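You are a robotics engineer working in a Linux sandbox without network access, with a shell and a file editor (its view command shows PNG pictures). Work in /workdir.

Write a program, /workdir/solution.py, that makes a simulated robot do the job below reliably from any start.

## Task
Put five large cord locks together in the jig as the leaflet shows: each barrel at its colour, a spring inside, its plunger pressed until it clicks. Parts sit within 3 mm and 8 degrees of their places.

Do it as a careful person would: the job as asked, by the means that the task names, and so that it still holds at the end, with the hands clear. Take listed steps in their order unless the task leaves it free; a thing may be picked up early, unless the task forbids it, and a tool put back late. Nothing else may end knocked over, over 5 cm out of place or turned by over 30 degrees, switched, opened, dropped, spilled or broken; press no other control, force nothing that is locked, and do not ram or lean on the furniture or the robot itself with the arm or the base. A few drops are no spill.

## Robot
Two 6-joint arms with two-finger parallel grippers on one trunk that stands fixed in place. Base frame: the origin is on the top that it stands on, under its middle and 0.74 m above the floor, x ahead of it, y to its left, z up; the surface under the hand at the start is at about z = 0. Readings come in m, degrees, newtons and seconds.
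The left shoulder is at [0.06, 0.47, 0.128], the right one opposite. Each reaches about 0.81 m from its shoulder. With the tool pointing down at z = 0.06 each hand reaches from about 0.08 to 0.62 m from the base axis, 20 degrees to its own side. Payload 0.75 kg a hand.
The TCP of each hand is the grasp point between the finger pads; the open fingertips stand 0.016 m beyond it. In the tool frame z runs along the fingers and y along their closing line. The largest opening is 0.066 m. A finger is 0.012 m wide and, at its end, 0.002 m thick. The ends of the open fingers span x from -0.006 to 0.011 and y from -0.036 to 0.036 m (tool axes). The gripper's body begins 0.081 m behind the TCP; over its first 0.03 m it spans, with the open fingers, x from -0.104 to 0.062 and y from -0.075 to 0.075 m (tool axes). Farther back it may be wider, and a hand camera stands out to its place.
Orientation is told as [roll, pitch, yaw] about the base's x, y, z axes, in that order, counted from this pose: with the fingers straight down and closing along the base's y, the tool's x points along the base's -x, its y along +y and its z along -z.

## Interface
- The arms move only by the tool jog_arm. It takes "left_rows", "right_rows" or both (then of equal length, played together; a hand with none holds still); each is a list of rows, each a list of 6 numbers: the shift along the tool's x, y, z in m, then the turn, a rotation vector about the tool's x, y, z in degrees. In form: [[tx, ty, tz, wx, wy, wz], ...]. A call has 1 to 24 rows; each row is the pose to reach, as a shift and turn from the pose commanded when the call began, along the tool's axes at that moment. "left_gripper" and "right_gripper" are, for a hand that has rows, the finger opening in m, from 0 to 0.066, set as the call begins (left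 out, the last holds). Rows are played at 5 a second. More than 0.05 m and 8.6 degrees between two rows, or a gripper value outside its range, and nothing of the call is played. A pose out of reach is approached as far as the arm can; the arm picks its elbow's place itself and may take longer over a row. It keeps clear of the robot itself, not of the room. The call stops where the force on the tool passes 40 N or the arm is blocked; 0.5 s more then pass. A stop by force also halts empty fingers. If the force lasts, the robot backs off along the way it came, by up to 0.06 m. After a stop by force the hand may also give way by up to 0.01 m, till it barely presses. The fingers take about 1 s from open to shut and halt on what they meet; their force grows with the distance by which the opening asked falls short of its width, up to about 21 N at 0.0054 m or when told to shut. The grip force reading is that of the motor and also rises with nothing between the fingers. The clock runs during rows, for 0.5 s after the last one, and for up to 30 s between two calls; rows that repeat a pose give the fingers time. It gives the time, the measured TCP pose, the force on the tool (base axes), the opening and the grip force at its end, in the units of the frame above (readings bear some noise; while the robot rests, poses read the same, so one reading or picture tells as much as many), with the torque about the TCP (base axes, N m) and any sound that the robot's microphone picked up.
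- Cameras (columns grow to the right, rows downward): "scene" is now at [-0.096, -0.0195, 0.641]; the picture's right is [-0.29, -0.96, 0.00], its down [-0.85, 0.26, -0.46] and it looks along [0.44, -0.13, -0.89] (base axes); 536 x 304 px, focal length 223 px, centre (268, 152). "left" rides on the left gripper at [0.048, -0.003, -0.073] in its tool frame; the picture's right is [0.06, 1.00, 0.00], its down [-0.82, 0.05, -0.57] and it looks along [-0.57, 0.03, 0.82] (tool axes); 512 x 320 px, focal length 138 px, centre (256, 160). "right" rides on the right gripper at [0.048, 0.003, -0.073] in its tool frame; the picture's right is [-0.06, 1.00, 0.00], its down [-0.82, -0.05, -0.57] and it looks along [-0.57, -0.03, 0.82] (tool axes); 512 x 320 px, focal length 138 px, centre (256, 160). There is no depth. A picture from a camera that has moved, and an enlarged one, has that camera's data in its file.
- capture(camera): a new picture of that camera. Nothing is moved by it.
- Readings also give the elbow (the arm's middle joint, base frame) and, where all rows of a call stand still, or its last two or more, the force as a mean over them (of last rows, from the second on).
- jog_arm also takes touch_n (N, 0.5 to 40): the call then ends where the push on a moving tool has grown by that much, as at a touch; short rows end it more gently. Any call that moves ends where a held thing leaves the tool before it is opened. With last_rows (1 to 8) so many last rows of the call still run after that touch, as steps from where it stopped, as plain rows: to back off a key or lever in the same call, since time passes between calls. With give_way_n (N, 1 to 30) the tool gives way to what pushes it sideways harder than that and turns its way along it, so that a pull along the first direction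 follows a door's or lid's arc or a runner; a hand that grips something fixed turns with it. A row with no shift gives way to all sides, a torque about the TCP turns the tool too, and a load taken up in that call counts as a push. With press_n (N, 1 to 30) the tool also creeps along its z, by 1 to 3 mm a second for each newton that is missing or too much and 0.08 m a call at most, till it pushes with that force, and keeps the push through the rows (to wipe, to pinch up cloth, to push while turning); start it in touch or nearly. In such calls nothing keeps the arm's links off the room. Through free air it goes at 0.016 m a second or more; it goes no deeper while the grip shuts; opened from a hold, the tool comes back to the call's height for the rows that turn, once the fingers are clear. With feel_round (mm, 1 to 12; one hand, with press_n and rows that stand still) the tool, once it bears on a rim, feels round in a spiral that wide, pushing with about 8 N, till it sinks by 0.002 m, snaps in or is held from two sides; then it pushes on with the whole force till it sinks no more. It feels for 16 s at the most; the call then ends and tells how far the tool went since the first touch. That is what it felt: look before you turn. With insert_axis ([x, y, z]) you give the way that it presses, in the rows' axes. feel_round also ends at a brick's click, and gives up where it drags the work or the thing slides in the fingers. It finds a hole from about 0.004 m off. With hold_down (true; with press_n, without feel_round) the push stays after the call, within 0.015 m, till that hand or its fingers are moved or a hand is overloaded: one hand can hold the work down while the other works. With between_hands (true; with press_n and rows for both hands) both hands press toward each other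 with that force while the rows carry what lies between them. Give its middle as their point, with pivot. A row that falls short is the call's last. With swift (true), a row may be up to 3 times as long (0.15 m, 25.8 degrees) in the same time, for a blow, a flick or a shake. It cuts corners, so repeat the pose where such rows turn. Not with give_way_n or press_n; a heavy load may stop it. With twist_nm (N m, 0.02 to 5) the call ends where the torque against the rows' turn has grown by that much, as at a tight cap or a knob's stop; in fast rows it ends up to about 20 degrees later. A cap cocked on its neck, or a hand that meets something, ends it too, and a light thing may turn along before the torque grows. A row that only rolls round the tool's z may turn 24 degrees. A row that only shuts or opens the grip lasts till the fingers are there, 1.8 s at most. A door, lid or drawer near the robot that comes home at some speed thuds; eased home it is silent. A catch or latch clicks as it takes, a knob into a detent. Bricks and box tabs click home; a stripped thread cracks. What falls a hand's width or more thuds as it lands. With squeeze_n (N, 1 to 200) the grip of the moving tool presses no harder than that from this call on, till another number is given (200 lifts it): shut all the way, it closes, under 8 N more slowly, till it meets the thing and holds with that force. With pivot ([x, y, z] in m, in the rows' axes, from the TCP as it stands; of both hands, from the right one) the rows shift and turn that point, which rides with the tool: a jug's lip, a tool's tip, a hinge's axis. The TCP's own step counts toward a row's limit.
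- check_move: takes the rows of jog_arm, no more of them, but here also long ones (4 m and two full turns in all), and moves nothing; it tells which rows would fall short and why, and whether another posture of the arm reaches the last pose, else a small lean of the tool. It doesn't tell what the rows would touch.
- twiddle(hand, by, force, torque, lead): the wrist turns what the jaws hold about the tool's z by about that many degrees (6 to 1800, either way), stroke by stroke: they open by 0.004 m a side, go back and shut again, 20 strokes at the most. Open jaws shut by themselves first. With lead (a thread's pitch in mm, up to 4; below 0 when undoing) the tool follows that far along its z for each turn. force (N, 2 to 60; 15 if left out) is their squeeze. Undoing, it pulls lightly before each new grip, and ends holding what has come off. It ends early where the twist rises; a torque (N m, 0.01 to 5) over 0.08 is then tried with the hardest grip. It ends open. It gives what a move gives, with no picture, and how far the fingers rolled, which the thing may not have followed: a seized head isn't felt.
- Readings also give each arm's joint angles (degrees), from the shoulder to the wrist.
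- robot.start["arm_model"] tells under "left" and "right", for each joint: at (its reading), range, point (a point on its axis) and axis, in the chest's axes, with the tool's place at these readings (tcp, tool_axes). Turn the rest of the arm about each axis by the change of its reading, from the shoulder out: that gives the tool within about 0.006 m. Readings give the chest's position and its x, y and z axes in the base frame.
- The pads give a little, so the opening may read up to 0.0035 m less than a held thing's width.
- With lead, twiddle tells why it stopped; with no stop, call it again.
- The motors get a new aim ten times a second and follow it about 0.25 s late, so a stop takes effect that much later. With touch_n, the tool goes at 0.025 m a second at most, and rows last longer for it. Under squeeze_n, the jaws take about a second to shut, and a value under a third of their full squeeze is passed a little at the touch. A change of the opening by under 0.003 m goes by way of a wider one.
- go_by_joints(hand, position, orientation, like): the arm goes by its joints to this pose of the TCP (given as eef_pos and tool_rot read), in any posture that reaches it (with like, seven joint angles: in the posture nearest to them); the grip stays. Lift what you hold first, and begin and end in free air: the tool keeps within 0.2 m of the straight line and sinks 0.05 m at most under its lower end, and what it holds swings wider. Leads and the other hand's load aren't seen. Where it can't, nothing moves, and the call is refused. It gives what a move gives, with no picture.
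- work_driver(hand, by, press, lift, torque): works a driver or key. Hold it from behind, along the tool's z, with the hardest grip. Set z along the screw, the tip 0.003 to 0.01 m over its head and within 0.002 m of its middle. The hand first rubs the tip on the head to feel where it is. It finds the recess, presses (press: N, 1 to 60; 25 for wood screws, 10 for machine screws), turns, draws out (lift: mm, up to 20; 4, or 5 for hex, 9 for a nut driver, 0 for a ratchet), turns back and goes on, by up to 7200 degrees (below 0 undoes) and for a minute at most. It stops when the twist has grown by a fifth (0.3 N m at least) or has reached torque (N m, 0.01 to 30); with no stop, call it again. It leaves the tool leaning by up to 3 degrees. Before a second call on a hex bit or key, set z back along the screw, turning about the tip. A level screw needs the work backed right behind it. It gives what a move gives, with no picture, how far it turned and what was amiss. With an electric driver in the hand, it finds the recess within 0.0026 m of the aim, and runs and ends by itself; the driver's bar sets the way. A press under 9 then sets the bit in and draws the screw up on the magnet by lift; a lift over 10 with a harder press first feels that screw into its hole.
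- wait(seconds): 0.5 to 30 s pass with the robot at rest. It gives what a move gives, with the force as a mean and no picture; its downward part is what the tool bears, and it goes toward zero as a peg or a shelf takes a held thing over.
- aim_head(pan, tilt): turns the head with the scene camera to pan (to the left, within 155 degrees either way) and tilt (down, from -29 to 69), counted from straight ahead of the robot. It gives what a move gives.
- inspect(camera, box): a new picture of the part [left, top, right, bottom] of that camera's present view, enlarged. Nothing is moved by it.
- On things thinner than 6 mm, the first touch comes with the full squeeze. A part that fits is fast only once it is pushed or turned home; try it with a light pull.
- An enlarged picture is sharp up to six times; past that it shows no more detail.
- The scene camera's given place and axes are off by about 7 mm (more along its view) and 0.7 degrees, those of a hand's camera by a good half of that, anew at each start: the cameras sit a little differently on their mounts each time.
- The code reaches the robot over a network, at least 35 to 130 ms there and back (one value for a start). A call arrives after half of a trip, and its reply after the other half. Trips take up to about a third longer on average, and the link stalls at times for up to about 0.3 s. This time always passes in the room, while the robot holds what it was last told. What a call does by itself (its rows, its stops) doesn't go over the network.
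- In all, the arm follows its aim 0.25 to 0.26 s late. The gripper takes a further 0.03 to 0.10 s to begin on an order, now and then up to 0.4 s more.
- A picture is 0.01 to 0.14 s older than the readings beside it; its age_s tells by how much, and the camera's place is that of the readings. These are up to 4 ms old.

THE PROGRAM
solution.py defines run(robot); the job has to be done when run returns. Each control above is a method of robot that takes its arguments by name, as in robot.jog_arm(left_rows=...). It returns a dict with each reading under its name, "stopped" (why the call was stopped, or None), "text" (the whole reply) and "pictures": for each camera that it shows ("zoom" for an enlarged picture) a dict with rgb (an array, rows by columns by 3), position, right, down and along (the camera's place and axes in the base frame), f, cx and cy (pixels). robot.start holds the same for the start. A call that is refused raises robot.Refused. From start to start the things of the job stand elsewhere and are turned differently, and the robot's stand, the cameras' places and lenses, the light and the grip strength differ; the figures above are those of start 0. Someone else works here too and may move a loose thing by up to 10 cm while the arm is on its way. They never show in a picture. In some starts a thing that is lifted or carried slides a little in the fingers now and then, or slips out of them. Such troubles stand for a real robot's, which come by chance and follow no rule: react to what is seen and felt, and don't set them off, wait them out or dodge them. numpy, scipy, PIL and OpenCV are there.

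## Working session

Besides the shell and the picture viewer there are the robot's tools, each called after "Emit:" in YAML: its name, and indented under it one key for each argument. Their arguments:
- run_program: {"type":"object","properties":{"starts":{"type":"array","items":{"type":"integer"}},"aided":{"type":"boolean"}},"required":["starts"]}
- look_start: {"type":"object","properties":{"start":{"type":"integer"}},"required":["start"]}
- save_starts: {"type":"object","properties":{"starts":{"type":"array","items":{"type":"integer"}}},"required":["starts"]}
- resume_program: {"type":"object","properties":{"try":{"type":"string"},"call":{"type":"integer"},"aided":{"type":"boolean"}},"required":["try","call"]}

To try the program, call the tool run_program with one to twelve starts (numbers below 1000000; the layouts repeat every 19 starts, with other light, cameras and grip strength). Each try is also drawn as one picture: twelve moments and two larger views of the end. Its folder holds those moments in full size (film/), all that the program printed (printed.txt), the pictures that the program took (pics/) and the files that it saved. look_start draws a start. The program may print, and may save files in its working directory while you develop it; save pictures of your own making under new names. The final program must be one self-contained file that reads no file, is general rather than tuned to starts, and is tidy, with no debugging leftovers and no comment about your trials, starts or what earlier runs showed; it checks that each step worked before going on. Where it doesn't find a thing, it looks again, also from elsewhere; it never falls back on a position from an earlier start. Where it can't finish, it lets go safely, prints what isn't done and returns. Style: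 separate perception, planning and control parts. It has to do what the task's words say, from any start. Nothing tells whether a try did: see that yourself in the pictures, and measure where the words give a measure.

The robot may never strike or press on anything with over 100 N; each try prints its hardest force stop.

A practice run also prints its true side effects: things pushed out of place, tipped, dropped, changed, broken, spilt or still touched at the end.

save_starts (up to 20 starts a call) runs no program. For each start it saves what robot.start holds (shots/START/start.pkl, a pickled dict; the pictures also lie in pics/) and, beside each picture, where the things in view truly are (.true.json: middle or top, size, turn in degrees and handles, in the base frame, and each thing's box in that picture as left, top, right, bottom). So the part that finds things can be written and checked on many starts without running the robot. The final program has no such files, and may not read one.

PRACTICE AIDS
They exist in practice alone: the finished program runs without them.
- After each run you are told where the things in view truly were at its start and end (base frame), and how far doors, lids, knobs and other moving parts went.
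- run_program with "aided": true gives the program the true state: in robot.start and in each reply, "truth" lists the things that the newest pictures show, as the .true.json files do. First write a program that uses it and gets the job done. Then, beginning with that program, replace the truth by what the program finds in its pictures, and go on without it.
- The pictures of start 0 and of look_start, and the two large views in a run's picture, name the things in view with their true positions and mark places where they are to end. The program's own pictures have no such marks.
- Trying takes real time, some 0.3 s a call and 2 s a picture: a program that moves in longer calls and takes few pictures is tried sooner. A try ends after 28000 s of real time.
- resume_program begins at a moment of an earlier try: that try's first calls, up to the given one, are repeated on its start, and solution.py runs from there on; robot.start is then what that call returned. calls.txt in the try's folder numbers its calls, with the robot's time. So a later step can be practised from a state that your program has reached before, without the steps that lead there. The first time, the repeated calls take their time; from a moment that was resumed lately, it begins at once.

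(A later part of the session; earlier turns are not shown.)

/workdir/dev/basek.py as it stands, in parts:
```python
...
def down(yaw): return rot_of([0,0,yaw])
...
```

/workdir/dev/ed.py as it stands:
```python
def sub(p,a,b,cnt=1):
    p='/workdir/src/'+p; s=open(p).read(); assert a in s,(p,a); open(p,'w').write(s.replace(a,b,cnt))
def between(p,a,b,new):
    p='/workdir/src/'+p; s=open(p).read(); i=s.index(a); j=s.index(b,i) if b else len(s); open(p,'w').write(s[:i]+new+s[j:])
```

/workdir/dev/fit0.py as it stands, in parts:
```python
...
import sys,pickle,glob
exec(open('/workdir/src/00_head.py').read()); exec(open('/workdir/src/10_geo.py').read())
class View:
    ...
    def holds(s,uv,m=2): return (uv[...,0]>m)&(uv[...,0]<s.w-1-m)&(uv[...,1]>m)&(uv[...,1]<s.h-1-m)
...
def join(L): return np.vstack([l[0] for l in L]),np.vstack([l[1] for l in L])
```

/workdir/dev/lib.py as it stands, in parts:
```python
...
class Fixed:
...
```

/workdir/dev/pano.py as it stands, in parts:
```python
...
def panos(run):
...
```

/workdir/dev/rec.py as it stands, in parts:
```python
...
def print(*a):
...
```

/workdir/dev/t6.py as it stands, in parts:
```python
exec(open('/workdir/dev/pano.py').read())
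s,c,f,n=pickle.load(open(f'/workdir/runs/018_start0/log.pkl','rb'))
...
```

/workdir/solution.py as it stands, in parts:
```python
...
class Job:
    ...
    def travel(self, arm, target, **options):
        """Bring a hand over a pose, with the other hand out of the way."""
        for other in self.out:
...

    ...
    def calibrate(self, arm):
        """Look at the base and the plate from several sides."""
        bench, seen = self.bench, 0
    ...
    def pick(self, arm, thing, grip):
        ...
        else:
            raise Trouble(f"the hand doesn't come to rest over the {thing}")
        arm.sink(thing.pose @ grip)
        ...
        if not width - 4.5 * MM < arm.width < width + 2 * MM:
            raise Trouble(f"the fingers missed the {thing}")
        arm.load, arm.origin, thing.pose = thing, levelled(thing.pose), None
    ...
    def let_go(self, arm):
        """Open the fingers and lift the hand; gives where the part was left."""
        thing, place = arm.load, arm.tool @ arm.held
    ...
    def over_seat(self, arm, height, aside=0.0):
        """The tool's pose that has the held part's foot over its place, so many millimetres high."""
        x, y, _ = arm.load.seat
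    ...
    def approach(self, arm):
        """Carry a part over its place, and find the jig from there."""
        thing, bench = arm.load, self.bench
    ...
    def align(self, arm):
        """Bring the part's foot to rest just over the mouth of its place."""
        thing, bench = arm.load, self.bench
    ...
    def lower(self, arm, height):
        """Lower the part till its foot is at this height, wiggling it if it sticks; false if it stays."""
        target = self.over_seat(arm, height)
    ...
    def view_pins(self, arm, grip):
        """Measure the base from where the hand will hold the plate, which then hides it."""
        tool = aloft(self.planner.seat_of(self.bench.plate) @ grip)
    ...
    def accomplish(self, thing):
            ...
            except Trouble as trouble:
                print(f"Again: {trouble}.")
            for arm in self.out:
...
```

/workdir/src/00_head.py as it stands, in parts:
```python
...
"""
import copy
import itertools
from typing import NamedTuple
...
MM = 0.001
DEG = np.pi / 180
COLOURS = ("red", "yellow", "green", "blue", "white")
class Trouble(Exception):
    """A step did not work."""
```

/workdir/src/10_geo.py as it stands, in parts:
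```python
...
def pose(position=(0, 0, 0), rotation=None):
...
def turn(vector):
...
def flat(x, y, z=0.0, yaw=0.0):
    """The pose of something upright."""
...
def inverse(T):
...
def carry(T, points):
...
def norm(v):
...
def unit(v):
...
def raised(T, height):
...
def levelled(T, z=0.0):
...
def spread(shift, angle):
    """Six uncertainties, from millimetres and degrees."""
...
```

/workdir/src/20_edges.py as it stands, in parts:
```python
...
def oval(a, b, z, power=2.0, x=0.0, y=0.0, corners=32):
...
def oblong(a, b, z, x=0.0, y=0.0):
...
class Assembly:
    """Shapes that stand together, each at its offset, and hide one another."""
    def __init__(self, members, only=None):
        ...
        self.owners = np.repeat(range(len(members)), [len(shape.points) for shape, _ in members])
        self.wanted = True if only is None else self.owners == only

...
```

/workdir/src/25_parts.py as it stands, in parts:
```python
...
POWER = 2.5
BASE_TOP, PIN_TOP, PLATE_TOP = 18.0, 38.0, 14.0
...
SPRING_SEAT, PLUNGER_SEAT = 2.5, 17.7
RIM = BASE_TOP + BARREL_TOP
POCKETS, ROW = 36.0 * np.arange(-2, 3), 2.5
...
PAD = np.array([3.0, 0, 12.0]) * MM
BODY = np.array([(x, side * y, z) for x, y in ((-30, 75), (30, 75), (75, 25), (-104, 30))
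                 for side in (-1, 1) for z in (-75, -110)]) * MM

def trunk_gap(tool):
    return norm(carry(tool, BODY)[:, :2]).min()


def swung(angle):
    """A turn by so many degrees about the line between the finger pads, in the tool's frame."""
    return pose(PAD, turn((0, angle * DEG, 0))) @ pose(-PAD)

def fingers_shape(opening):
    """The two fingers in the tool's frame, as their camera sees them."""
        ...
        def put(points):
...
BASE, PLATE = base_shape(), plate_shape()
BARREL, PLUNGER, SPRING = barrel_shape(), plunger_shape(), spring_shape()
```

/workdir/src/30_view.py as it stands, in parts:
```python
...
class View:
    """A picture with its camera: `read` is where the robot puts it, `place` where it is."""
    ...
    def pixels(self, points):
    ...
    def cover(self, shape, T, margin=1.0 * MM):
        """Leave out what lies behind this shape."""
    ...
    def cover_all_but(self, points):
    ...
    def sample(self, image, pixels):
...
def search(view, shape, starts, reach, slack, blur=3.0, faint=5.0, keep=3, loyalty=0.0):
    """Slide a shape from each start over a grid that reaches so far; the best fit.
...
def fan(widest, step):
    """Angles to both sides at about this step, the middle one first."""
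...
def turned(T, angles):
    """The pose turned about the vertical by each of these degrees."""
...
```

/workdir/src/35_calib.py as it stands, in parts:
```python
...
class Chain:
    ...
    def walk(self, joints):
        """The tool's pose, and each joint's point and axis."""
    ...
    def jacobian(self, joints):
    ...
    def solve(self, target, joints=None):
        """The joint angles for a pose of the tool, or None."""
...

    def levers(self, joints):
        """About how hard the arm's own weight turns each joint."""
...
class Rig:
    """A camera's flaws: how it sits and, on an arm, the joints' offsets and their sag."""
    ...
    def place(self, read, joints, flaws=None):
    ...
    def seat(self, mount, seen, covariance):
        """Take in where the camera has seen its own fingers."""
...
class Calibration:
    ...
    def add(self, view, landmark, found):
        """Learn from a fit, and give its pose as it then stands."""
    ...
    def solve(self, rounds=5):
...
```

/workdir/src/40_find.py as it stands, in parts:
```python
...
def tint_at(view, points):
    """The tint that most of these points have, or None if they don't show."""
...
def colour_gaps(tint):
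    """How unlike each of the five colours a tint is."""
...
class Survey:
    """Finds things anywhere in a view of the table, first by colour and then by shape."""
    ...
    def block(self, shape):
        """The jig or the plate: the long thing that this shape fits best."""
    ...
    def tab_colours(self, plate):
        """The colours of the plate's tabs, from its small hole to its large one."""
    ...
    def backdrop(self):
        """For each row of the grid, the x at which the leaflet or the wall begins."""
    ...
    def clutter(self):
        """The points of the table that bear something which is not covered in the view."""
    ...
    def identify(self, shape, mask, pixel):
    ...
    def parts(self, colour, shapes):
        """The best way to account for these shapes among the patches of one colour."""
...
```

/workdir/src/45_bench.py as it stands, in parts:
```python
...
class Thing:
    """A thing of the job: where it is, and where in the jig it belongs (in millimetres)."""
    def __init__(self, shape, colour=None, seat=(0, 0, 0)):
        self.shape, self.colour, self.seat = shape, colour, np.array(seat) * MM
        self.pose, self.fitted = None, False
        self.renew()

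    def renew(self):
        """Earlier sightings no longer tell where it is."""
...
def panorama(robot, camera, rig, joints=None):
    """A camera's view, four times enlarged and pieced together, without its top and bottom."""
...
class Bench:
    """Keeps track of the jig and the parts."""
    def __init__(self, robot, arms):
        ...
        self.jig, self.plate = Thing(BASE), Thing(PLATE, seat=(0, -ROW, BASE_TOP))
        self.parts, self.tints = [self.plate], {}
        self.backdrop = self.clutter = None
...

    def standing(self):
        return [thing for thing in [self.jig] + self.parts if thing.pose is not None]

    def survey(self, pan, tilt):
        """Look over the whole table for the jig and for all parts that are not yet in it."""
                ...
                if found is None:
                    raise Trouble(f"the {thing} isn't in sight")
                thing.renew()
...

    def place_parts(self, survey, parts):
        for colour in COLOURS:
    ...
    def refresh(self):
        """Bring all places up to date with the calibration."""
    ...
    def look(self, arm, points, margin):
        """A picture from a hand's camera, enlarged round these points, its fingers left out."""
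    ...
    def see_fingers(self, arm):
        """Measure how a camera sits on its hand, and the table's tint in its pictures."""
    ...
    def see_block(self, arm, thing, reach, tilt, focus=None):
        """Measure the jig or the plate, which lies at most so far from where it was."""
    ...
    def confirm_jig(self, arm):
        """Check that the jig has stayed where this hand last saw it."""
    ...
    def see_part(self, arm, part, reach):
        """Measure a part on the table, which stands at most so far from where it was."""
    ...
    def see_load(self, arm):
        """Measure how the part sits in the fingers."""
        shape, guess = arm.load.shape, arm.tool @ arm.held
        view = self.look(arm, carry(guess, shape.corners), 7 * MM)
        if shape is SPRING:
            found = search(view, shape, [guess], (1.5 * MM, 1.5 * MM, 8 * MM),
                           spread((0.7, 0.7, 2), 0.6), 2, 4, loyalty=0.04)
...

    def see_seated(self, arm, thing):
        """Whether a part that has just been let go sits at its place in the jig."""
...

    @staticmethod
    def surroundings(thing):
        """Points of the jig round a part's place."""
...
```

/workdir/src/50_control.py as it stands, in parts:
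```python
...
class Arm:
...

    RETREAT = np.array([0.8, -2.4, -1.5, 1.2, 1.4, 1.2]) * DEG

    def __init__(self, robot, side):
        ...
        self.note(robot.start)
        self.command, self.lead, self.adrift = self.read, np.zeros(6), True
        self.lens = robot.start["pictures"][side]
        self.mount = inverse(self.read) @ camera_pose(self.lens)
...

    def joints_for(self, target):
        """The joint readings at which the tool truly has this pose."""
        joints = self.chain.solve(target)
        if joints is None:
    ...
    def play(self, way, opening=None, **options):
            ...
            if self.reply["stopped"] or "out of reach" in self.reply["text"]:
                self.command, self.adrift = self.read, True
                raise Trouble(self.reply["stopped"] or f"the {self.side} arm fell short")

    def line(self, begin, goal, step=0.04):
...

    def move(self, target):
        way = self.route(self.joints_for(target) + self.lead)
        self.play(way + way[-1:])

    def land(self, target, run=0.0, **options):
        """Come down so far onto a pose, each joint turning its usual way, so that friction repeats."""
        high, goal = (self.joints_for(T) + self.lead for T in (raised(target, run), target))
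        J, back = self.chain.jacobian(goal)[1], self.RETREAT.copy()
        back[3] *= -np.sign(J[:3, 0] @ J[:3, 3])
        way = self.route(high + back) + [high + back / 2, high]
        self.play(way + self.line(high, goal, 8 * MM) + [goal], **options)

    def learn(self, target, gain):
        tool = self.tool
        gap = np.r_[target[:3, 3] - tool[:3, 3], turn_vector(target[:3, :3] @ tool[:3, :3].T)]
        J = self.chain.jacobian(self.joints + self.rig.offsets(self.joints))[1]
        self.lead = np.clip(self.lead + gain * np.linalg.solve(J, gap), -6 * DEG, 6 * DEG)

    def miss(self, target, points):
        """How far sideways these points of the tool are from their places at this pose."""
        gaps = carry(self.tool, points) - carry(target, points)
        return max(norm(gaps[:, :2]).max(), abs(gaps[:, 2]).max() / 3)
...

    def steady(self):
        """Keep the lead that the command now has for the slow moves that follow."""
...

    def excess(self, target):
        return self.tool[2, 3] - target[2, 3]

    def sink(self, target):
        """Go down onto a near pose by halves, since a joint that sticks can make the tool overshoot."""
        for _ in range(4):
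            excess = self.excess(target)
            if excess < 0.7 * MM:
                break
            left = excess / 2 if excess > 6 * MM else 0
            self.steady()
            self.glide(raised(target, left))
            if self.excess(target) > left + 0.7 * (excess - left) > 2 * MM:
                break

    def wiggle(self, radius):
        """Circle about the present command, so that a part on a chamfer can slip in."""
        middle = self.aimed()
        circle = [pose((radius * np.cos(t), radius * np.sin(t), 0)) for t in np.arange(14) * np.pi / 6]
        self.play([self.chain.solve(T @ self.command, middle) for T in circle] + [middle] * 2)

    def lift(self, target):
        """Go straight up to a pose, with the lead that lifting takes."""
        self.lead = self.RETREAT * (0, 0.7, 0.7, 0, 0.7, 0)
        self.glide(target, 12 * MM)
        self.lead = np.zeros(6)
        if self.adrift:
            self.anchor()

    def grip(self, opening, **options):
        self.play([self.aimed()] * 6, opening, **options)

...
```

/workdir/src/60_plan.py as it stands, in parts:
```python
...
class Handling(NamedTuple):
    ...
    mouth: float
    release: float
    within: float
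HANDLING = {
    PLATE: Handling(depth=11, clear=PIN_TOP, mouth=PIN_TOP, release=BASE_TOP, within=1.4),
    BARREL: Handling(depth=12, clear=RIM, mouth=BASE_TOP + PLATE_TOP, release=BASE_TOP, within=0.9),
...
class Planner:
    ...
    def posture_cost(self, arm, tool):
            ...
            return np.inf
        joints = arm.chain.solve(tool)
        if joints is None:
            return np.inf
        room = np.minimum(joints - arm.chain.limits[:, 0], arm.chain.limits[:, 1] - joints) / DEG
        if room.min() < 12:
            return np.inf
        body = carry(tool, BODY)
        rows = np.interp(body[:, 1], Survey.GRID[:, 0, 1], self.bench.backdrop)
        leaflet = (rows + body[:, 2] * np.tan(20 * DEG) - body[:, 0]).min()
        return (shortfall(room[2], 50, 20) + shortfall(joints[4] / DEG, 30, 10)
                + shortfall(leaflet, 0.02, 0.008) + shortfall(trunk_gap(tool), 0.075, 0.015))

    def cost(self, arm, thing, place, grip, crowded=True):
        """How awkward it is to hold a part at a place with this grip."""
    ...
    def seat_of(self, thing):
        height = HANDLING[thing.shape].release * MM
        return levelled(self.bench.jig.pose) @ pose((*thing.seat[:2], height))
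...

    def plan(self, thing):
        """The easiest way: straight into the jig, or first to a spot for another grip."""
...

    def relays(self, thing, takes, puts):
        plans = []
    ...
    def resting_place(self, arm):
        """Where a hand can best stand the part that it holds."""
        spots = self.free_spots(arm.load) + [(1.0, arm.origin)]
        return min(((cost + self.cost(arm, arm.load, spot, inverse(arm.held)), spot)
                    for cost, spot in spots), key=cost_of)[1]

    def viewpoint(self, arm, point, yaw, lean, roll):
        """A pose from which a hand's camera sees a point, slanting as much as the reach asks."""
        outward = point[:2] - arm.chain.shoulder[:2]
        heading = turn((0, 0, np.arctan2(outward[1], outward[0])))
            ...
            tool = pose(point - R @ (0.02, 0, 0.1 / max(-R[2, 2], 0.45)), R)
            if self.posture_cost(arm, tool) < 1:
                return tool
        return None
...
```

```bash
cd /workdir; cp -r src dev/src_019; cat > dev/t8.py <<'E'
# margins of the survey: base direction, plate direction, tab colours, barrel against plunger
exec(open('/workdir/dev/pano.py').read())
import os
for run in sys.argv[1:]:
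    P=panos(run)
    if not P: continue
    i,pic,tr=P[0]; v=View(pic,Rig()); S=Survey(v); out=[run]
    for shape in (BASE,PLATE):
        f=S.block(shape)
        g=search(v,shape,turned(f.pose,180+fan(3,1)),(0.014,0.014,0),spread((10,10,10),(1,1,3)),keep=2)
        out.append(f'{shape.name} {f.quality:.2f}/{g.quality:.2f}')
        if shape is PLATE:
            patches=[carry(f.pose,oblong(5,2,PLATE_TOP,x,-18.3)*MM) for x in POCKETS]
            gaps=np.array([colour_gaps(tint_at(v,p)-S.tint) for p in patches])
            c=sorted(gaps[range(5),p].sum() for p in itertools.permutations(range(5))); out.append(f'tabs {c[0]:.2f}/{c[1]:.2f}')
        v.cover(shape,f.pose)
    m=[]
    for col in COLOURS:
        F=S.parts(col,[BARREL,PLUNGER]+[SPRING]*5*(col=='white'))
        mask=((S.names==COLOURS.index(col))&(v.covered==0)).astype(np.float32)
        a=b=0
        for f in F:
            if f.shape is not SPRING:
                px=v.pixels(carry(f.pose,(0,0,0.015))); a+=f.quality; b+=S.identify(PLUNGER if f.shape is BARREL else BARREL,mask,px).quality
        m.append(f'{a-b:.2f}')
        if col=='white': m.append(f'min {min(f.quality for f in F):.2f} n{len(F)}')
    print(*out,*m,flush=True)
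E
R=$(ls runs | grep -E '^01[89]'); (python dev/t8.py $(echo "$R" | head -9) > /tmp/a.txt &  python dev/t8.py $(echo "$R" | tail -9) > /tmp/b.txt; wait); cat /tmp/a.txt /tmp/b.txt
```

```text
018_start0 base 0.80/0.69 nest plate 0.93/0.63 tabs 0.33/0.58 0.48 0.52 0.42 0.42 0.72 min 0.61 n7
018_start1 base 0.74/0.67 nest plate 0.93/0.61 tabs 0.33/0.59 0.65 0.63 0.52 0.45 0.62 min 0.64 n7
018_start2 base 0.70/0.63 nest plate 0.89/0.66 tabs 0.36/0.66 0.51 0.51 0.33 0.36 0.64 min 0.56 n7
018_start3 base 0.71/0.60 nest plate 0.90/0.59 tabs 0.30/0.66 0.55 0.46 0.46 0.44 0.58 min 0.60 n7
018_start4 base 0.81/0.70 nest plate 0.91/0.65 tabs 0.39/0.71 0.70 0.52 0.39 0.34 0.48 min 0.60 n7
018_start5 base 0.74/0.65 nest plate 0.85/0.60 tabs 0.32/0.67 0.64 0.51 0.56 0.50 0.82 min 0.70 n7
019_start10 base 0.74/0.63 nest plate 0.85/0.58 tabs 0.28/0.70 0.50 0.66 0.51 0.37 0.59 min 0.58 n7
019_start11 base 0.76/0.65 nest plate 0.88/0.63 tabs 0.40/0.73 0.50 0.44 0.44 0.43 0.72 min 0.74 n7
019_start12 base 0.77/0.66 nest plate 0.89/0.60 tabs 0.30/0.59 0.68 0.60 0.60 0.48 0.74 min 0.55 n7
019_start13 base 0.72/0.65 nest plate 0.90/0.63 tabs 0.38/0.77 0.65 0.62 0.47 0.47 0.77 min 0.61 n7
019_start14 base 0.81/0.71 nest plate 0.90/0.64 tabs 0.32/0.66 0.78 0.77 0.33 0.65 0.75 min 0.71 n7
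019_start15 base 0.72/0.64 nest plate 0.87/0.61 tabs 0.42/0.79 0.58 0.42 0.44 0.45 0.79 min 0.65 n7
019_start16 base 0.74/0.66 nest plate 0.89/0.60 tabs 0.34/0.61 0.59 0.57 0.59 0.38 0.55 min 0.59 n7
019_start3 base 0.70/0.60 nest plate 0.90/0.60 tabs 0.31/0.67 0.57 0.43 0.44 0.43 0.62 min 0.55 n7
019_start6 base 0.74/0.64 nest plate 0.89/0.61 tabs 0.36/0.61 0.48 0.56 0.45 0.36 0.39 min 0.54 n7
019_start7 base 0.73/0.65 nest plate 0.89/0.63 tabs 0.19/0.48 0.65 0.60 0.39 0.34 0.35 min 0.39 n7
019_start8 base 0.80/0.73 nest plate 0.88/0.60 tabs 0.32/0.65 0.67 0.58 0.55 0.55 0.75 min 0.71 n7
019_start9 base 0.73/0.65 nest plate 0.86/0.60 tabs 0.31/0.69 0.68 0.52 0.44 0.39 0.54 min 0.53 n7
```

```bash
cd /workdir; cat > /tmp/e1.py <<'E'
exec(open('/workdir/dev/ed.py').read())
# geometry
between('25_parts.py','def trunk_gap','def swung','''def trunk_gap(tool):
    """How far the hand is from the trunk's axis, seen from above."""
    points = carry(tool, np.vstack([BODY, PAD]))[:, :2].astype(np.float32)
    return -cv2.pointPolygonTest(cv2.convexHull(points), (0, 0), True)


''')
# control
sub('50_control.py','''    RETREAT = np.array([0.8, -2.4, -1.5, 1.2, 1.4, 1.2]) * DEG
''','''    RETREAT = np.array([0.8, -3.0, -1.5, 1.2, 1.4, 1.2]) * DEG
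    LIFTING = np.array([0, -1.7, -1.0, 0, 1.0, 0]) * DEG
    FIRM = 12.0
''')
sub('50_control.py','''        self.command, self.lead, self.adrift = self.read, np.zeros(6), True
''','''        self.command, self.adrift = self.read, True
        self.lead, self.stretched = np.zeros(6), False
''')
between('50_control.py','    def move(self','    def learn(','''    def move(self, target):
        way = self.route(self.joints_for(target))
        self.play(way + way[-1:])

    def prepare(self, target):
        """Get ready to work at another place. Far out, the shoulder rises as the tool sinks."""
        J = self.chain.jacobian(self.joints_for(raised(target, 8 * MM)))[1]
        self.lead, self.stretched = np.zeros(6), np.linalg.solve(J, np.eye(6)[2])[1] > 0

    def land(self, target, run=0.0, **options):
        """Come down so far onto a pose, each joint turning as it will go on to, so that friction repeats."""
        high, goal = (self.joints_for(T) + self.lead for T in (raised(target, run), target))
        J, back = self.chain.jacobian(high)[1], self.RETREAT.copy()
        back[3] *= -np.sign(J[:3, 0] @ J[:3, 3])
        if self.stretched:
            back[1] *= -1
            back[2] += (15 * MM - J[2] @ back) / J[2, 2]
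        way = self.route(high + back) + [high + back / 2, high + back / 5]
        self.play(way + self.line(way[-1], goal, 8 * MM) + [goal], **options)

''')
between('50_control.py','    def steady(self','    def excess(','''    def glide(self, target, lead=None, step=4 * MM):
        """Go slowly on to a near pose; the command keeps its present lead unless one is given."""
        begin = self.aimed()
        goal = self.joints_for(target) + (begin - self.joints if lead is None else lead)
        self.play(self.line(begin, goal, step) + [goal])

''')
between('50_control.py','    def sink(self','    def wiggle(','''    def sink(self, target):
        """Go down onto a near pose by halves, since a joint that sticks can make the tool overshoot."""
        for _ in range(5):
            excess = self.excess(target)
            if excess < 0.7 * MM or self.force[2] > self.FIRM:
                break
            left = excess / 2 if excess > 6 * MM else 0
            self.glide(raised(target, left))
            if self.excess(target) > left + 0.7 * (excess - left) > 2 * MM:
                break

    def push(self, target):
        """Bear down by one more small step, straight toward a pose."""
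        self.glide(raised(target, self.excess(target) - 3 * MM))

    def ease(self):
        """Stop bearing down."""
        if self.force[2] > self.FIRM / 2:
            self.glide(self.tool, self.lead)

''')
between('50_control.py','    def lift(self','    def grip(','''    def lift(self, target):
        """Go up to a pose: straight, or else drawing back toward the shoulder."""
        inward = np.r_[unit(self.chain.shoulder[:2] - target[:2, 3]), 0]
        poses = [pose(inward * back) @ target for back in np.arange(0, 0.1, 0.01)]
        target = next((T for T in poses if self.chain.room(T)[2] > 8 * DEG), target)
        self.glide(target, self.LIFTING, 12 * MM)
        if self.adrift:
            self.anchor()

''')
sub('35_calib.py','''    def levers(self''','''    def room(self, target):
        """How far each joint is from its nearer limit at a pose of the tool."""
        joints = self.solve(target)
        if joints is None:
            return np.zeros(6)
        return np.minimum(joints - self.limits[:, 0], self.limits[:, 1] - joints)

    def levers(self''')
E
python /tmp/e1.py; grep -n "steady\|\.lead" src/*.py
```

```text
src/50_control.py:40:        self.lead, self.stretched = np.zeros(6), False
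src/50_control.py:120:        self.lead, self.stretched = np.zeros(6), np.linalg.solve(J, np.eye(6)[2])[1] > 0
src/50_control.py:124:        high, goal = (self.joints_for(T) + self.lead for T in (raised(target, run), target))
src/50_control.py:137:        self.lead = np.clip(self.lead + gain * np.linalg.solve(J, gap), -6 * DEG, 6 * DEG)
src/50_control.py:181:            self.glide(self.tool, self.lead)
src/70_job.py:31:        arm.lead[:] = 0
src/70_job.py:36:        arm.lead[:] = 0
src/70_job.py:174:        arm.steady()
src/70_job.py:190:            arm.steady()
```

```bash
cd /workdir; cat > /tmp/e2.py <<'E'
exec(open('/workdir/dev/ed.py').read())
between('35_calib.py','    def room(self','    def levers(','''    def room(self, joints):
        """How far each joint is from its nearer limit; nothing if the pose has no solution."""
        if joints is None:
            return np.zeros(6)
        return np.minimum(joints - self.limits[:, 0], self.limits[:, 1] - joints)

''')
sub('50_control.py','''        target = next((T for T in poses if self.chain.room(T)[2] > 8 * DEG), target)
        self.glide(target, self.LIFTING, 12 * MM)
''','''        poses = (T for T in poses if self.chain.room(self.chain.solve(T))[2] > 8 * DEG)
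        self.glide(next(poses, target), self.LIFTING, 12 * MM)
''')
sub('50_control.py','''        self.lead, self.stretched = np.zeros(6), np.linalg.solve(J, np.eye(6)[2])[1] > 0
''','''        self.stretched = np.linalg.solve(J, np.eye(6)[2])[1] > 0
        self.lead = self.LIFTING * np.eye(6)[1] * self.stretched
''')
sub('50_control.py','''    def joints_for(self''','''    def holds(self, shape):
        """Whether the fingers stand as far apart as a part of this shape keeps them."""
        return -4.5 * MM < self.width - shape.size[1] < 2 * MM

    def joints_for(self''')
sub('20_edges.py','''self.wanted = True if only is None else self.owners == only''','''self.wanted = True if only is None else np.isin(self.owners, only)''')

# planner
between('60_plan.py','        joints = arm.chain.solve(tool)\n        if joints is None','    def cost(self','''        joints = arm.chain.solve(tool)
        room = arm.chain.room(joints) / DEG
        if room.min() < 12:
            return np.inf
        body, points = carry(tool, BODY), arm.chain.walk(joints)[1]
        rows = np.interp(body[:, 1], Survey.GRID[:, 0, 1], self.bench.backdrop)
        leaflet = (rows + body[:, 2] * np.tan(20 * DEG) - body[:, 0]).min()
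        forearm = norm(np.linspace(points[2, :2], points[4, :2], 12)).min()
        return (shortfall(room[2], 56, 12) + shortfall(joints[4] / DEG, 30, 10)
                + shortfall(leaflet, 0.02, 0.008) + shortfall(trunk_gap(tool), 0.07, 0.015)
                + shortfall(forearm, 0.1, 0.015))

''')
between('60_plan.py','    def plan(self, thing)','    def relays(','''    def puts(self, thing):
        """Each hand with each grip, and how awkward it is at the part's place in the jig."""
        return [Plan(self.cost(arm, thing, self.seat_of(thing), grip, False), arm, None, grip)
                for arm in self.arms for grip in grips_for(thing.shape)]

    def plan(self, thing):
        """The easiest way: straight into the jig, or first to a spot for another grip."""
        puts = self.puts(thing)
        takes = [min((put._replace(cost=self.cost(put.arm, thing, start, put.grip), start=start)
                      for start in stances(thing)), key=cost_of) for put in puts]
        plans = [take._replace(cost=take.cost + put.cost) for take, put in zip(takes, puts)]
        if min(map(cost_of, plans)) > self.RELAY:
            plans += self.relays(thing, sorted(takes, key=cost_of)[:3], sorted(puts, key=cost_of)[:3])
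        best = min(plans, key=cost_of)
        if best.cost == np.inf:
            raise Trouble(f"no hand can bring the {thing} to its place")
        return best

''')
sub('60_plan.py','''        spots = self.free_spots(arm.load) + [(1.0, arm.origin)]
''','''        spots = self.free_spots(arm.load) + [(1.0, arm.origin)] * (arm.origin is not None)
''')

# bench
sub('45_bench.py','''        self.pose, self.fitted = None, False
''','''        self.pose, self.in_jig, self.done, self.tries = None, False, False, 0
''')
between('45_bench.py','        self.parts, self.tints','    def standing(','''        self.parts = [self.plate]
        self.backdrop = self.clutter = None

    def add_locks(self, colours):
        for shape, z in ((BARREL, 0), (SPRING, SPRING_SEAT), (PLUNGER, PLUNGER_SEAT)):
            self.parts += [Thing(shape, colour, (x, 0, BASE_TOP + z))
                           for colour, x in zip(colours, POCKETS)]

    def mate(self, thing, shape):
        """The part of this shape that belongs to the same lock."""
        return next(part for part in self.parts if part.shape is shape and part.colour == thing.colour)

    def assembly(self, shown=lambda thing: True):
        """The jig with what stands in it, showing the edges of some of these things."""
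        things = [part for part in self.parts if part.in_jig and part.shape is not SPRING]
        members = [(BASE, np.zeros(3))] + [(thing.shape, thing.seat) for thing in things]
        return Assembly(members, [i for i, thing in enumerate([self.jig] + things) if shown(thing)])

    def record(self, thing, in_jig):
        thing.in_jig, thing.done, thing.pose = in_jig, False, None
        self.jig.shape = self.assembly()

''')
between('45_bench.py','    def survey(self','    def place_parts(','''    def scene(self, pan, tilt):
        self.robot.aim_head(pan=pan, tilt=tilt)
        self.robot.wait(seconds=1)
        return panorama(self.robot, "scene", self.rig)

    def survey(self, view):
        """Go over a view of the whole table for the jig and for all parts that are not in it."""
        survey = Survey(view)
        for thing in (self.jig, self.plate):
            if not thing.in_jig:
                found = survey.block(thing.shape)
                if found is None:
                    raise Trouble(f"the {thing} isn't in sight")
                thing.renew()
                seen = self.calibration.add(view, thing.landmark, found)
                thing.pose = levelled(seen)
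                if thing is self.plate and len(self.parts) == 1:
                    self.add_locks(survey.tab_colours(seen))
                view.cover(thing.shape, seen)
        self.place_parts(survey, [part for part in self.parts[1:] if not part.in_jig])
        self.clutter = survey.clutter()
        if self.backdrop is None:
            self.backdrop = survey.backdrop()

    def seek(self, view):
        """Go over a further view for the parts that are still missing."""
        survey = Survey(view)
        for thing in self.standing():
            view.cover(thing.shape, thing.pose, 4 * MM)
        self.place_parts(survey, [part for part in self.parts[1:] if not part.in_jig and part.pose is None])

    def overview(self, arm):
        view = panorama(self.robot, arm.side, arm.rig, arm.joints)
        view.cover(fingers_shape(arm.width), arm.tool)
        return view

''')
sub('45_bench.py','''        shape, guess = arm.load.shape, arm.tool @ arm.held
''','''        shape, guess = arm.load.shape, arm.tool @ arm.held
        if not arm.holds(shape):
            raise Trouble(f"the {arm.load} has slipped out of the fingers")
''')
between('45_bench.py','    def see_seated(','    @staticmethod','''    def see_place(self, arm, thing):
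        """Look at a part's place: the view, and the jig's pose as its other members give it."""
        view = self.look(arm, carry(self.jig.pose, self.surroundings(thing)), 8 * MM)
        others = self.assembly(lambda other: other is not thing)
        found = search(view, others, turned(self.jig.pose, fan(2, 2)), (10 * MM, 10 * MM, 5 * MM),
                       spread(5, (0.7, 0.7, 2)), 4, 8)
        if found.quality < 0.4:
            raise Trouble(f"the {self.jig} isn't where it was")
        self.jig.pose = found.pose
        return view, found.pose

    def see_seated(self, arm, thing):
        """Measure a part that has been left in the jig, and give how far it is off its seat."""
        view, T = self.see_place(arm, thing)
        found = search(view, self.assembly(lambda other: other is thing), [T], (MM, MM, 14 * MM),
                       spread((1, 1, 4), (1, 1, 0.5)), 3, 4, loyalty=0.05)
        corners = thing.shape.corners + thing.seat
        gaps = carry(inverse(T) @ found.pose, corners) - corners
        if found.quality < 0.4 or gaps[:, 2].max() < -5 * MM:
            self.record(thing, False)
            raise Trouble(f"the {thing} isn't in its place")
        thing.pose = found.pose @ pose(thing.seat)
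        return gaps[:, 2].max()

    def see_spring(self, arm, spring):
        """Which way along the jig a spring leans in its barrel, seen from above: -1, 0 or 1."""
        view, T = self.see_place(arm, spring)
        view.cover_all_but(carry(T, oval(10.9, 7.9, RIM - 1, POWER, spring.seat[0] / MM) * MM))
        found = search(view, SPRING, [T @ pose(spring.seat)], (1.5 * MM, 1.5 * MM, 0), spread(1, 2), 2, 3)
        if found.quality < 0.5:
            self.record(spring, False)
            raise Trouble(f"the {spring} isn't in its barrel")
        return 0

''')
E
python /tmp/e2.py
cat > src/70_job.py <<'E'
# ----------------------------------------------------------------------------------
# Planning: the steps of the job and their checks
# ----------------------------------------------------------------------------------

HARDEST_PUSH = 25.0
MOST_TRIES = 8
HEAD_VIEWS = ((0, 60), (20, 55), (-20, 55), (0, 68))
HAND_VIEWS = ((0, 0, 0), (-50, -15, 0), (50, 0, 15), (-100, -20, -10), (100, 12, 0), (0, -25, -15))


class Job:
    def __init__(self, robot):
        self.robot = Link(robot)
        self.arms = [Arm(self.robot, side) for side in ("left", "right")]
        self.bench = Bench(self.robot, self.arms)
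        self.planner = Planner(self.arms, self.bench)
        self.out, self.upset = list(self.arms), True

    # Getting about

    def above(self, arm, tool):
        return aloft(tool, arm.held, arm.load.shape) if arm.load else aloft(tool)

    def rise(self, arm):
        arm.lift(self.above(arm, arm.tool))

    def travel(self, arm, target, **options):
        """Bring a hand over a pose, with the other hand out of the way."""
        self.park(but=arm)
        self.out, above = [arm], self.above(arm, target)
        arm.prepare(target)
        arm.land(above, **options)
        arm.learn(above, 1.0)

    def park(self, but=None):
        for arm in [arm for arm in self.out if arm is not but]:
            x, y = arm.chain.shoulder[:2]
            arm.move(flat(x + 0.15, y, 0.25) @ DOWN)
            arm.anchor()
            self.out.remove(arm)

    # Looking round

    def survey(self):
        self.park()
        for angles in HEAD_VIEWS:
            try:
                return self.bench.survey(self.bench.scene(*angles))
            except Trouble as trouble:
                print(f"Looking again: {trouble}.")
        raise Trouble("the jig and its plate can't be found")

    def seek(self, thing):
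        """Look for a missing part from above with each hand, and then to both sides."""
        for arm, y in zip(self.arms, (0.13, -0.13)):
            if thing.pose is None:
                self.travel(arm, flat(0.3, y, 0.2) @ DOWN @ swung(-30), opening=WIDEST)
                self.bench.seek(self.bench.overview(arm))
        for pan in (35, -35):
            if thing.pose is None:
                self.park()
                self.bench.seek(self.bench.scene(pan, 55))
        if thing.pose is None:
            raise Trouble(f"the {thing} isn't in sight")

    def calibrate(self, arm):
        """Look at the base and the plate from several sides."""
        bench, seen = self.bench, 0
        for index, angles in enumerate(HAND_VIEWS * 2):
            if index >= len(HAND_VIEWS) and seen > 2:
                return
            with self.attempt():
                self.recover()
                things = [bench.plate] * (seen > 1 and index != 4) + [bench.jig]
                views = [(thing, self.planner.viewpoint(arm, thing, *angles)) for thing in things]
                for thing, tool in [view for view in views if view[1] is not None][:1]:
                    self.travel(arm, tool)
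                    if seen == 0:
                        bench.see_fingers(arm)
                    bench.see_block(arm, thing, *((0.04, 5), (0.025, 3), (0.014, 2))[min(seen, 2)])
                    bench.refresh()
                    seen += 1

    # Handling a part

    def see(self, arm, thing, reach):
        if thing.in_jig:
            self.bench.see_seated(arm, thing)
        elif thing.shape is PLATE:
            self.bench.see_block(arm, thing, reach, 1)
        else:
            self.bench.see_part(arm, thing, reach)

    def grasp(self, arm, thing, grip):
        hover, opening = (HANDLING[thing.shape].depth + 6) * MM, opening_for(thing.shape)
        self.travel(arm, thing.pose @ grip, opening=opening)
        self.see(arm, thing, 18 * MM)
        for _ in range(3):
            arm.settle(raised(thing.pose @ grip, hover), TIPS, 1.0 * MM, tries=5)
            self.see(arm, thing, 4 * MM)
            if arm.miss(raised(thing.pose @ grip, hover), TIPS) < 1.5 * MM:
                break
        else:
            raise Trouble(f"the hand doesn't come to rest over the {thing}")
        arm.sink(thing.pose @ grip)
        arm.held = inverse(arm.tool) @ thing.pose
        arm.grip(0.0)
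        if not arm.holds(thing.shape):
            arm.grip(opening)
            raise Trouble(f"the fingers missed the {thing}")
        arm.load, arm.origin, thing.pose = thing, None if thing.in_jig else levelled(thing.pose), None

    def take_up(self, arm):
        self.bench.record(arm.load, False)
        arm.load.renew()
        self.rise(arm)
        self.bench.see_load(arm)

    def let_go(self, arm):
        """Open the fingers and lift the hand; gives where the part was left."""
        arm.ease()
        place, opening = arm.tool @ arm.held, opening_for(arm.load.shape)
        for _ in range(3):
            arm.grip(opening)
            if arm.width > opening - 4 * MM:
                break
            arm.glide(raised(arm.tool, 6 * MM))
        arm.load = None
        self.rise(arm)
        return place

    def set_down(self, arm, spot):
        thing = arm.load
        self.travel(arm, spot @ inverse(arm.held))
        with contextlib.suppress(Trouble):
            self.bench.see_load(arm)
        arm.settle(raised(spot, 8 * MM) @ inverse(arm.held), TIPS, 2 * MM, tries=3)
        arm.sink(raised(spot, -2 * MM) @ inverse(arm.held))
        thing.pose = levelled(self.let_go(arm))

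    def unload(self, arm):
        """Lift a hand clear. What it holds stays in the jig if it is in, or else goes on a free spot."""
        arm.note(self.robot.wait(seconds=1))
        if arm.load and (arm.load.in_jig or arm.width < arm.load.shape.size[1] / 2):
            self.let_go(arm)
        else:
            self.rise(arm)
        if arm.load:
            self.set_down(arm, self.planner.resting_place(arm))

    # Putting a part into the jig

    def over_seat(self, arm, height, aside=0.0):
        """The tool's pose that has the held part's foot over its place, so many millimetres high."""
        x, y, _ = arm.load.seat
        return self.bench.jig.pose @ pose((x, y + aside, height * MM)) @ inverse(arm.held)

    def view_pins(self, arm, grip):
        """Measure the base from where the hand will hold the plate, which then hides it."""
        tool = aloft(self.planner.seat_of(self.bench.plate) @ grip)
        poses = [tool @ pose((shift, 0, 0)) for shift in (0.045, 0.02)]
        self.travel(arm, next((T for T in poses if self.planner.posture_cost(arm, T) < 4), tool),
                    opening=WIDEST)
        self.bench.jig.renew()
        self.bench.see_block(arm, self.bench.jig, 12 * MM, 0.7)

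    def approach(self, arm):
        """Carry a part over its place, and find the jig from there."""
        thing, bench = arm.load, self.bench
        mouth = HANDLING[thing.shape].mouth
        if thing.shape is PLATE:
            sides = [self.above(arm, self.over_seat(arm, mouth, aside)) for aside in (-0.05, 0.05)]
            self.travel(arm, min(sides, key=lambda T: self.planner.posture_cost(arm, T)))
            bench.see_load(arm)
            bench.confirm_jig(arm)
        self.travel(arm, self.over_seat(arm, mouth))
        bench.see_load(arm)
        if thing.shape is not PLATE:
            bench.jig.renew()
            bench.see_block(arm, bench.jig, 12 * MM, 0.7, bench.surroundings(thing))

    def align(self, arm):
        """Bring the part's foot to rest just over the mouth of its place."""
        thing, bench = arm.load, self.bench
        way, foot = HANDLING[thing.shape], oblong(*thing.shape.size[:2] * 0.45, 0)
        for _ in range(4):
            arm.settle(self.over_seat(arm, way.mouth + 4), carry(arm.held, foot),
                       0.8 * way.within * MM, (way.clear - way.mouth) * MM)
            bench.see_load(arm)
            if thing.shape is not PLATE:
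                bench.see_block(arm, bench.jig, 4 * MM, 0.7, bench.surroundings(thing))
            if arm.miss(self.over_seat(arm, way.mouth + 4), carry(arm.held, foot)) < way.within * MM:
                break

    def lower(self, arm, height):
        """Lower the part till its foot is at this height, wiggling it if it sticks; false if it stays."""
        target = self.over_seat(arm, height)
        arm.sink(target)
        for radius in (3 * MM, 5 * MM, 4 * MM):
            if arm.excess(target) > 3.5 * MM:
                if arm.force[2] < arm.FIRM:
                    arm.push(target)
                arm.wiggle(radius)
        return arm.excess(target) < 3.5 * MM

    def enter(self, arm):
        """Bring the part's foot into its place; if it lands on an edge, aim again."""
        thing = arm.load
        for _ in range(4):
            self.align(arm)
            if thing.shape is SPRING:
                tips = carry(inverse(arm.held), TIPS * (1, 0, 1))[:, 2].min() / MM
                height = RIM + 2 - tips
            else:
                height = HANDLING[thing.shape].mouth - 7.5
            if self.lower(arm, height):
                return self.bench.record(thing, True)
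            self.rise(arm)
            self.bench.see_load(arm)
        raise Trouble(f"the {thing} doesn't enter its place")

    def press(self, arm):
        """Push a plunger down in small steps until it has clicked, or the push is as hard as may be."""
        thing, clicks = arm.load, self.robot.clicks
        target = self.over_seat(arm, HANDLING[PLUNGER].home)
        arm.sink(raised(target, 2 * MM))
        for _ in range(12):
            clicked = self.robot.clicks > clicks
            arm.push(target)
            if clicked or arm.force[2] > HARDEST_PUSH or arm.excess(target) < -12 * MM:
                break
        thing.clicked |= self.robot.clicks > clicks

    def bring_home(self, arm):
        """Push a part that has entered its place down to its seat, and let go of it."""
        shape = arm.load.shape
        if shape is PLUNGER:
            self.press(arm)
        elif shape is not SPRING:
            self.lower(arm, HANDLING[shape].home)
            if arm.force[2] < arm.FIRM / 2:
                arm.push(self.over_seat(arm, HANDLING[shape].home))
        self.let_go(arm)

    def insert(self, arm):
        self.approach(arm)
        self.enter(arm)
        self.bring_home(arm)

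    def fetch(self, thing):
        """Take a part from the table into the jig, or to a spot from where that is easier."""
        if thing.pose is None:
            self.seek(thing)
        self.bench.refresh()
        plan = self.planner.plan(thing)
        thing.pose = plan.start
        if thing.shape is PLATE and plan.spot is None:
            self.view_pins(plan.arm, plan.grip)
        self.grasp(plan.arm, thing, plan.grip)
        self.take_up(plan.arm)
        if plan.spot is None:
            self.insert(plan.arm)
            self.check(plan.arm, thing)
        else:
            self.set_down(plan.arm, plan.spot)

    # Checking a part in the jig, and putting it right

    def check(self, arm, thing):
        """Look whether a part sits as it should; the hand is over its place."""
        if thing.shape is SPRING:
            self.travel(arm, self.planner.overhead(arm, carry(self.bench.jig.pose, thing.seat)))
            thing.flaw = self.bench.see_spring(arm, thing)
        else:
            allowed = 1.5 * MM if thing.shape is PLUNGER and not thing.clicked else 3 * MM
            thing.flaw = self.bench.see_seated(arm, thing) > allowed
        if not thing.flaw:
            thing.done, thing.pose = True, None

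    def mend(self, thing):
        """Look at a part in the jig again, and put it right if it isn't."""
        handled = self.bench.mate(thing, BARREL) if thing.shape is SPRING else thing
        _, arm, _, grip, _ = min(self.planner.puts(handled), key=cost_of)
        self.travel(arm, self.planner.seat_of(handled) @ grip, opening=opening_for(handled.shape))
        self.check(arm, thing)
        if thing.done:
            return
        handled.pose = handled.pose if handled is thing else self.planner.seat_of(handled)
        self.grasp(arm, handled, grip)
        if thing.shape is SPRING:
            self.take_up(arm)
            self.tip(arm, thing.flaw)
            self.insert(arm)
        elif thing.tries % 3:
            self.bring_home(arm)
        else:
            self.take_up(arm)
            self.set_down(arm, self.planner.resting_place(arm))
            if thing.shape is PLUNGER:
                self.bench.mate(thing, SPRING).done = False

    def tip(self, arm, lean):
        """Tip a barrel against the way that its spring leans, so that this slides into its well."""
        upright = self.over_seat(arm, 150)
        for angle in (-lean * 65 * DEG, 0):
            arm.move(upright @ arm.held @ pose(rotation=turn((0, angle, 0))) @ inverse(arm.held))

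    # The whole job

    @contextlib.contextmanager
    def attempt(self):
        try:
            yield
        except Trouble as trouble:
            print(f"Again: {trouble}.")
            self.upset = True

    def recover(self):
        """After a step that didn't work: empty the hands and look the table over."""
        if self.upset:
            for arm in self.out:
                self.unload(arm)
            self.survey()
            self.upset = False

    def next_part(self):
        """The first part in the leaflet's order that is still to do and has all that goes under it."""
        for index, part in enumerate(self.bench.parts):
            under = [p for p in self.bench.parts[:index] if p.colour in (None, part.colour)]
            if not part.done and part.tries < MOST_TRIES and all(p.done for p in under):
                return part
        return None

    def assemble(self):
        self.recover()
        for arm in self.arms:
            self.calibrate(arm)
        for thing in iter(self.next_part, None):
            thing.tries += 1
            with self.attempt():
                self.recover()
                if thing.in_jig:
                    self.mend(thing)
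                else:
                    self.fetch(thing)

    def finish(self):
        """Let go of what is held, clear the hands away and tell what isn't done."""
        for _ in range(3):
            with self.attempt():
                for arm in self.out:
                    if arm.load or self.upset:
                        self.unload(arm)
                self.park()
        undone = [str(part) for part in self.bench.parts if not part.done]
        if len(self.bench.parts) == 1:
            undone.append("the five locks")
        print("Not done: " + ", ".join(undone) + "." if undone else "All five locks are put together.")


def run(robot):
    job = Job(robot)
    try:
        job.assemble()
    except Trouble as trouble:
        print(f"Stopped: {trouble}.")
    finally:
        job.finish()
E
cat > /tmp/e3.py <<'E'
exec(open('/workdir/dev/ed.py').read())
sub('00_head.py','import copy\n','import contextlib\nimport copy\n')
sub('45_bench.py','''        self.pose, self.in_jig, self.done, self.tries = None, False, False, 0
''','''        self.pose, self.flaw, self.tries = None, None, 0
        self.in_jig = self.clicked = self.done = False
''')
sub('60_plan.py','    release: float','    home: float')
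s=open('/workdir/src/60_plan.py').read().replace('release=','home=').replace('.release','.home'); open('/workdir/src/60_plan.py','w').write(s)
sub('60_plan.py','''    def viewpoint(self, arm, point, yaw, lean, roll):
        """A pose from which a hand's camera sees a point, slanting as much as the reach asks."""
''','''    def viewpoint(self, arm, thing, yaw, lean, roll):
        """A pose from which a hand's camera sees a thing, slanting as much as the reach asks."""
        point = thing.pose[:3, 3] + (0, 0, 0.015)
''')
sub('60_plan.py','''            if self.posture_cost(arm, tool) < 1:
''','''            if self.posture_cost(arm, tool) < 2:
''')
E
python /tmp/e3.py; cat dev/x_full.py
```

```text
def run(robot):
    robot = record(robot)
    try:
        job = Job(robot); job.survey()
        for arm in job.arms:
            job.calibrate(arm); note(arm.rig.flaws / np.r_[spread(1, 1), [DEG] * 10])
        note('missing', [str(t) for t in job.bench.parts if t.pose is None])
        for t in job.bench.parts:
            job.accomplish(t)
        job.survey()
    except Exception:
        note(traceback.format_exc()); print(traceback.format_exc()[-150:])
    robot.save()
```

```bash
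cd /workdir; cat > /tmp/e4.py <<'E'
exec(open('/workdir/dev/ed.py').read())
between('70_job.py','    def calibrate(self','    # Handling a part','''    def calibrate(self, arm):
        """Look at the base and the plate from several sides."""
        bench, seen = self.bench, 0
        for index, angles in enumerate(HAND_VIEWS):
            with self.attempt():
                self.recover()
                for thing in [bench.plate] * (seen > 1 and index != 4) + [bench.jig]:
                    tool = self.planner.viewpoint(arm, thing, *angles)
                    if tool is not None:
                        self.travel(arm, tool)
                        if seen == 0:
                            bench.see_fingers(arm)
                        bench.see_block(arm, thing, *DOUBTS[min(seen, 2)])
                        bench.refresh()
                        seen += 1
                        break
        if seen < 2:
            raise Trouble(f"the {arm.side} hand can't get a good look at the jig")

''')
sub('70_job.py','''HAND_VIEWS = ((0, 0, 0), (-50, -15, 0), (50, 0, 15), (-100, -20, -10), (100, 12, 0), (0, -25, -15))
''','''# The hands' first looks: yaw, lean and roll, and how far off and how tilted things may then seem.
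HAND_VIEWS = ((0, 0, 0), (-50, -15, 0), (50, 0, 15), (-100, -20, -10), (100, 12, 0), (0, -25, -15))
DOUBTS = ((0.04, 5), (0.025, 3), (0.014, 2))
''')
between('70_job.py','    def tip(self','    # The whole job','''    def tip(self, arm, lean):
        """Tip a barrel against the way that its spring leans, so that this slides into its well."""
        tipped = pose(rotation=turn((0, -lean * 65 * DEG, 0))) @ inverse(arm.held)
        places = turned(flat(0.3, arm.chain.shoulder[1] / 3, 0.18), range(0, 360, 30))
        place = min(places, key=lambda T: sum(self.planner.posture_cost(arm, T @ tool)
                                              for tool in (tipped, inverse(arm.held))))
        for tool in (inverse(arm.held), tipped, inverse(arm.held)):
            arm.move(place @ tool)

''')
sub('70_job.py','''        except Trouble as trouble:
            print(f"Again: {trouble}.")''','''        except (Trouble, ValueError, cv2.error) as trouble:
            print(f"Again: {trouble}.")''')
sub('70_job.py','''                    if arm.load or self.upset:
                        self.unload(arm)''','''                    self.unload(arm)''')
sub('50_control.py','''    def joints_for(self, target):
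        """The joint readings at which the tool truly has this pose."""
        joints = self.chain.solve(target)''','''    def joints_for(self, target, near=None):
        """The joint readings at which the tool truly has this pose."""
        joints = self.chain.solve(target, near)''')
sub('50_control.py','''goal = self.joints_for(target) + (begin''','''goal = self.joints_for(target, begin) + (begin''')
E
python /tmp/e4.py
cat > dev/views.py <<'E'
# the hand-camera views of recorded runs, with their first fit's data
exec(open('/workdir/dev/lib.py').read())
def load(run):
    return pickle.load(open(glob.glob(f'/workdir/runs/*{run}')[-1]+'/log.pkl','rb'))
def view_of(calls,f):
    p=dict(calls[f['call']-1][2]['pictures']['zoom']); p['rgb']=cv2.imdecode(p['rgb'],1)
    v=View(p,Fixed(f['place']),np.zeros(6)); v.covered=cv2.imdecode(f['covered'],0); return v
E
cat > dev/t9.py <<'E'
exec(open('/workdir/dev/views.py').read())
def plain(view,seat):
    pts=carry(seat,np.concatenate([oval(r,r,z,corners=24) for r in (0.8,1.6,2.4,3.0) for z in (7,)])*MM)
    t=view.sample(view.tone,view.pixels(pts)[None])[0]
    g=np.sqrt(sum(cv2.Sobel(view.tone,cv2.CV_32F,*d)**2 for d in ((1,0),(0,1))).sum(2))/8
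    return view.sample(g,view.pixels(pts)[None]).mean()
ims=[];names=[]
for run in sys.argv[1:]:
    s,c,F,n=load(run); out=[]
    for call,t in n:
        if t.startswith('SEATED spring'):
            f=[f for f in F if f['call']==call and f['name']=='spring'][0]; v=view_of(c,f); seat=f['starts'][0]
            q=[search(v,SPRING,[seat@pose((k*1.7*MM,0,11.5*MM),turn((0,k*30*DEG,0)))@pose((0,0,-7.5*MM))],(MM,MM,0),spread(1,3),2,3).quality for k in (-1,1)]
            tr=[x['tilt'] for x in c[call-1][2]['truth'] if 'spring' in x['name'] and x['centre'][2]>0.02 and norm(np.array(x['centre'][:2])-seat[:2,3])<0.018]
            out.append(f"{f['q']:.2f}/{q[0]:.2f}/{q[1]:.2f} {plain(v,seat):.1f} {tr}")
    print(run[-7:],' | '.join(out))
E
python dev/t9.py 019_start{3,6,9,10,11,13,14,15,16}
```

```text
_start3 0.91/0.59/0.56 3.7 [0] | 0.92/0.60/0.50 5.0 [0] | 0.88/0.50/0.55 5.8 [0] | 0.86/0.48/0.62 3.2 [0] | 0.96/0.51/0.52 6.4 [0]
_start6 0.86/0.55/0.58 6.2 [0] | 0.91/0.55/0.58 7.5 [0] | 0.95/0.59/0.46 5.6 [0] | 0.89/0.54/0.56 4.7 [0] | 0.91/0.55/0.58 4.6 [0]
_start9 0.90/0.53/0.54 4.1 [0] | 0.91/0.51/0.51 3.7 [0] | 0.88/0.58/0.53 2.7 [0] | 0.88/0.52/0.57 3.3 [0] | 0.95/0.52/0.52 7.1 [0]
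start10 0.88/0.63/0.62 4.2 [0] | 0.87/0.53/0.49 2.7 [0] | 0.82/0.59/0.56 3.0 [0] | 0.78/0.55/0.53 3.1 [0] | 0.98/0.59/0.54 2.8 [0]
start11 0.90/0.48/0.54 3.3 [0] | 0.89/0.57/0.52 5.3 [0] | 0.92/0.60/0.52 5.0 [0] | 0.88/0.55/0.55 2.5 [0] | 0.65/0.88/0.53 17.7 [24]
start13 0.76/0.58/0.58 4.9 [0] | 0.95/0.67/0.63 5.6 [0] | 0.89/0.62/0.52 4.5 [0] | 0.95/0.61/0.58 3.9 [0] | 0.90/0.59/0.71 4.8 [0]
start14 0.89/0.51/0.54 3.4 [0] | 0.95/0.56/0.57 3.8 [0] | 0.67/0.72/0.60 25.0 [30] | 0.89/0.53/0.54 4.3 [0] | 0.94/0.58/0.52 6.9 [0]
start15 0.88/0.53/0.50 2.7 [0] | 0.95/0.52/0.57 3.3 [0] | 0.89/0.56/0.53 2.5 [0] | 0.92/0.58/0.52 4.0 [0] | 0.89/0.58/0.52 5.1 [0]
start16 0.88/0.56/0.56 4.5 [0] | 0.80/0.50/0.54 3.6 [0] | 0.94/0.59/0.53 5.0 [0] | 0.72/0.65/0.79 16.4 [30] | 0.94/0.60/0.62 5.5 [0]
```

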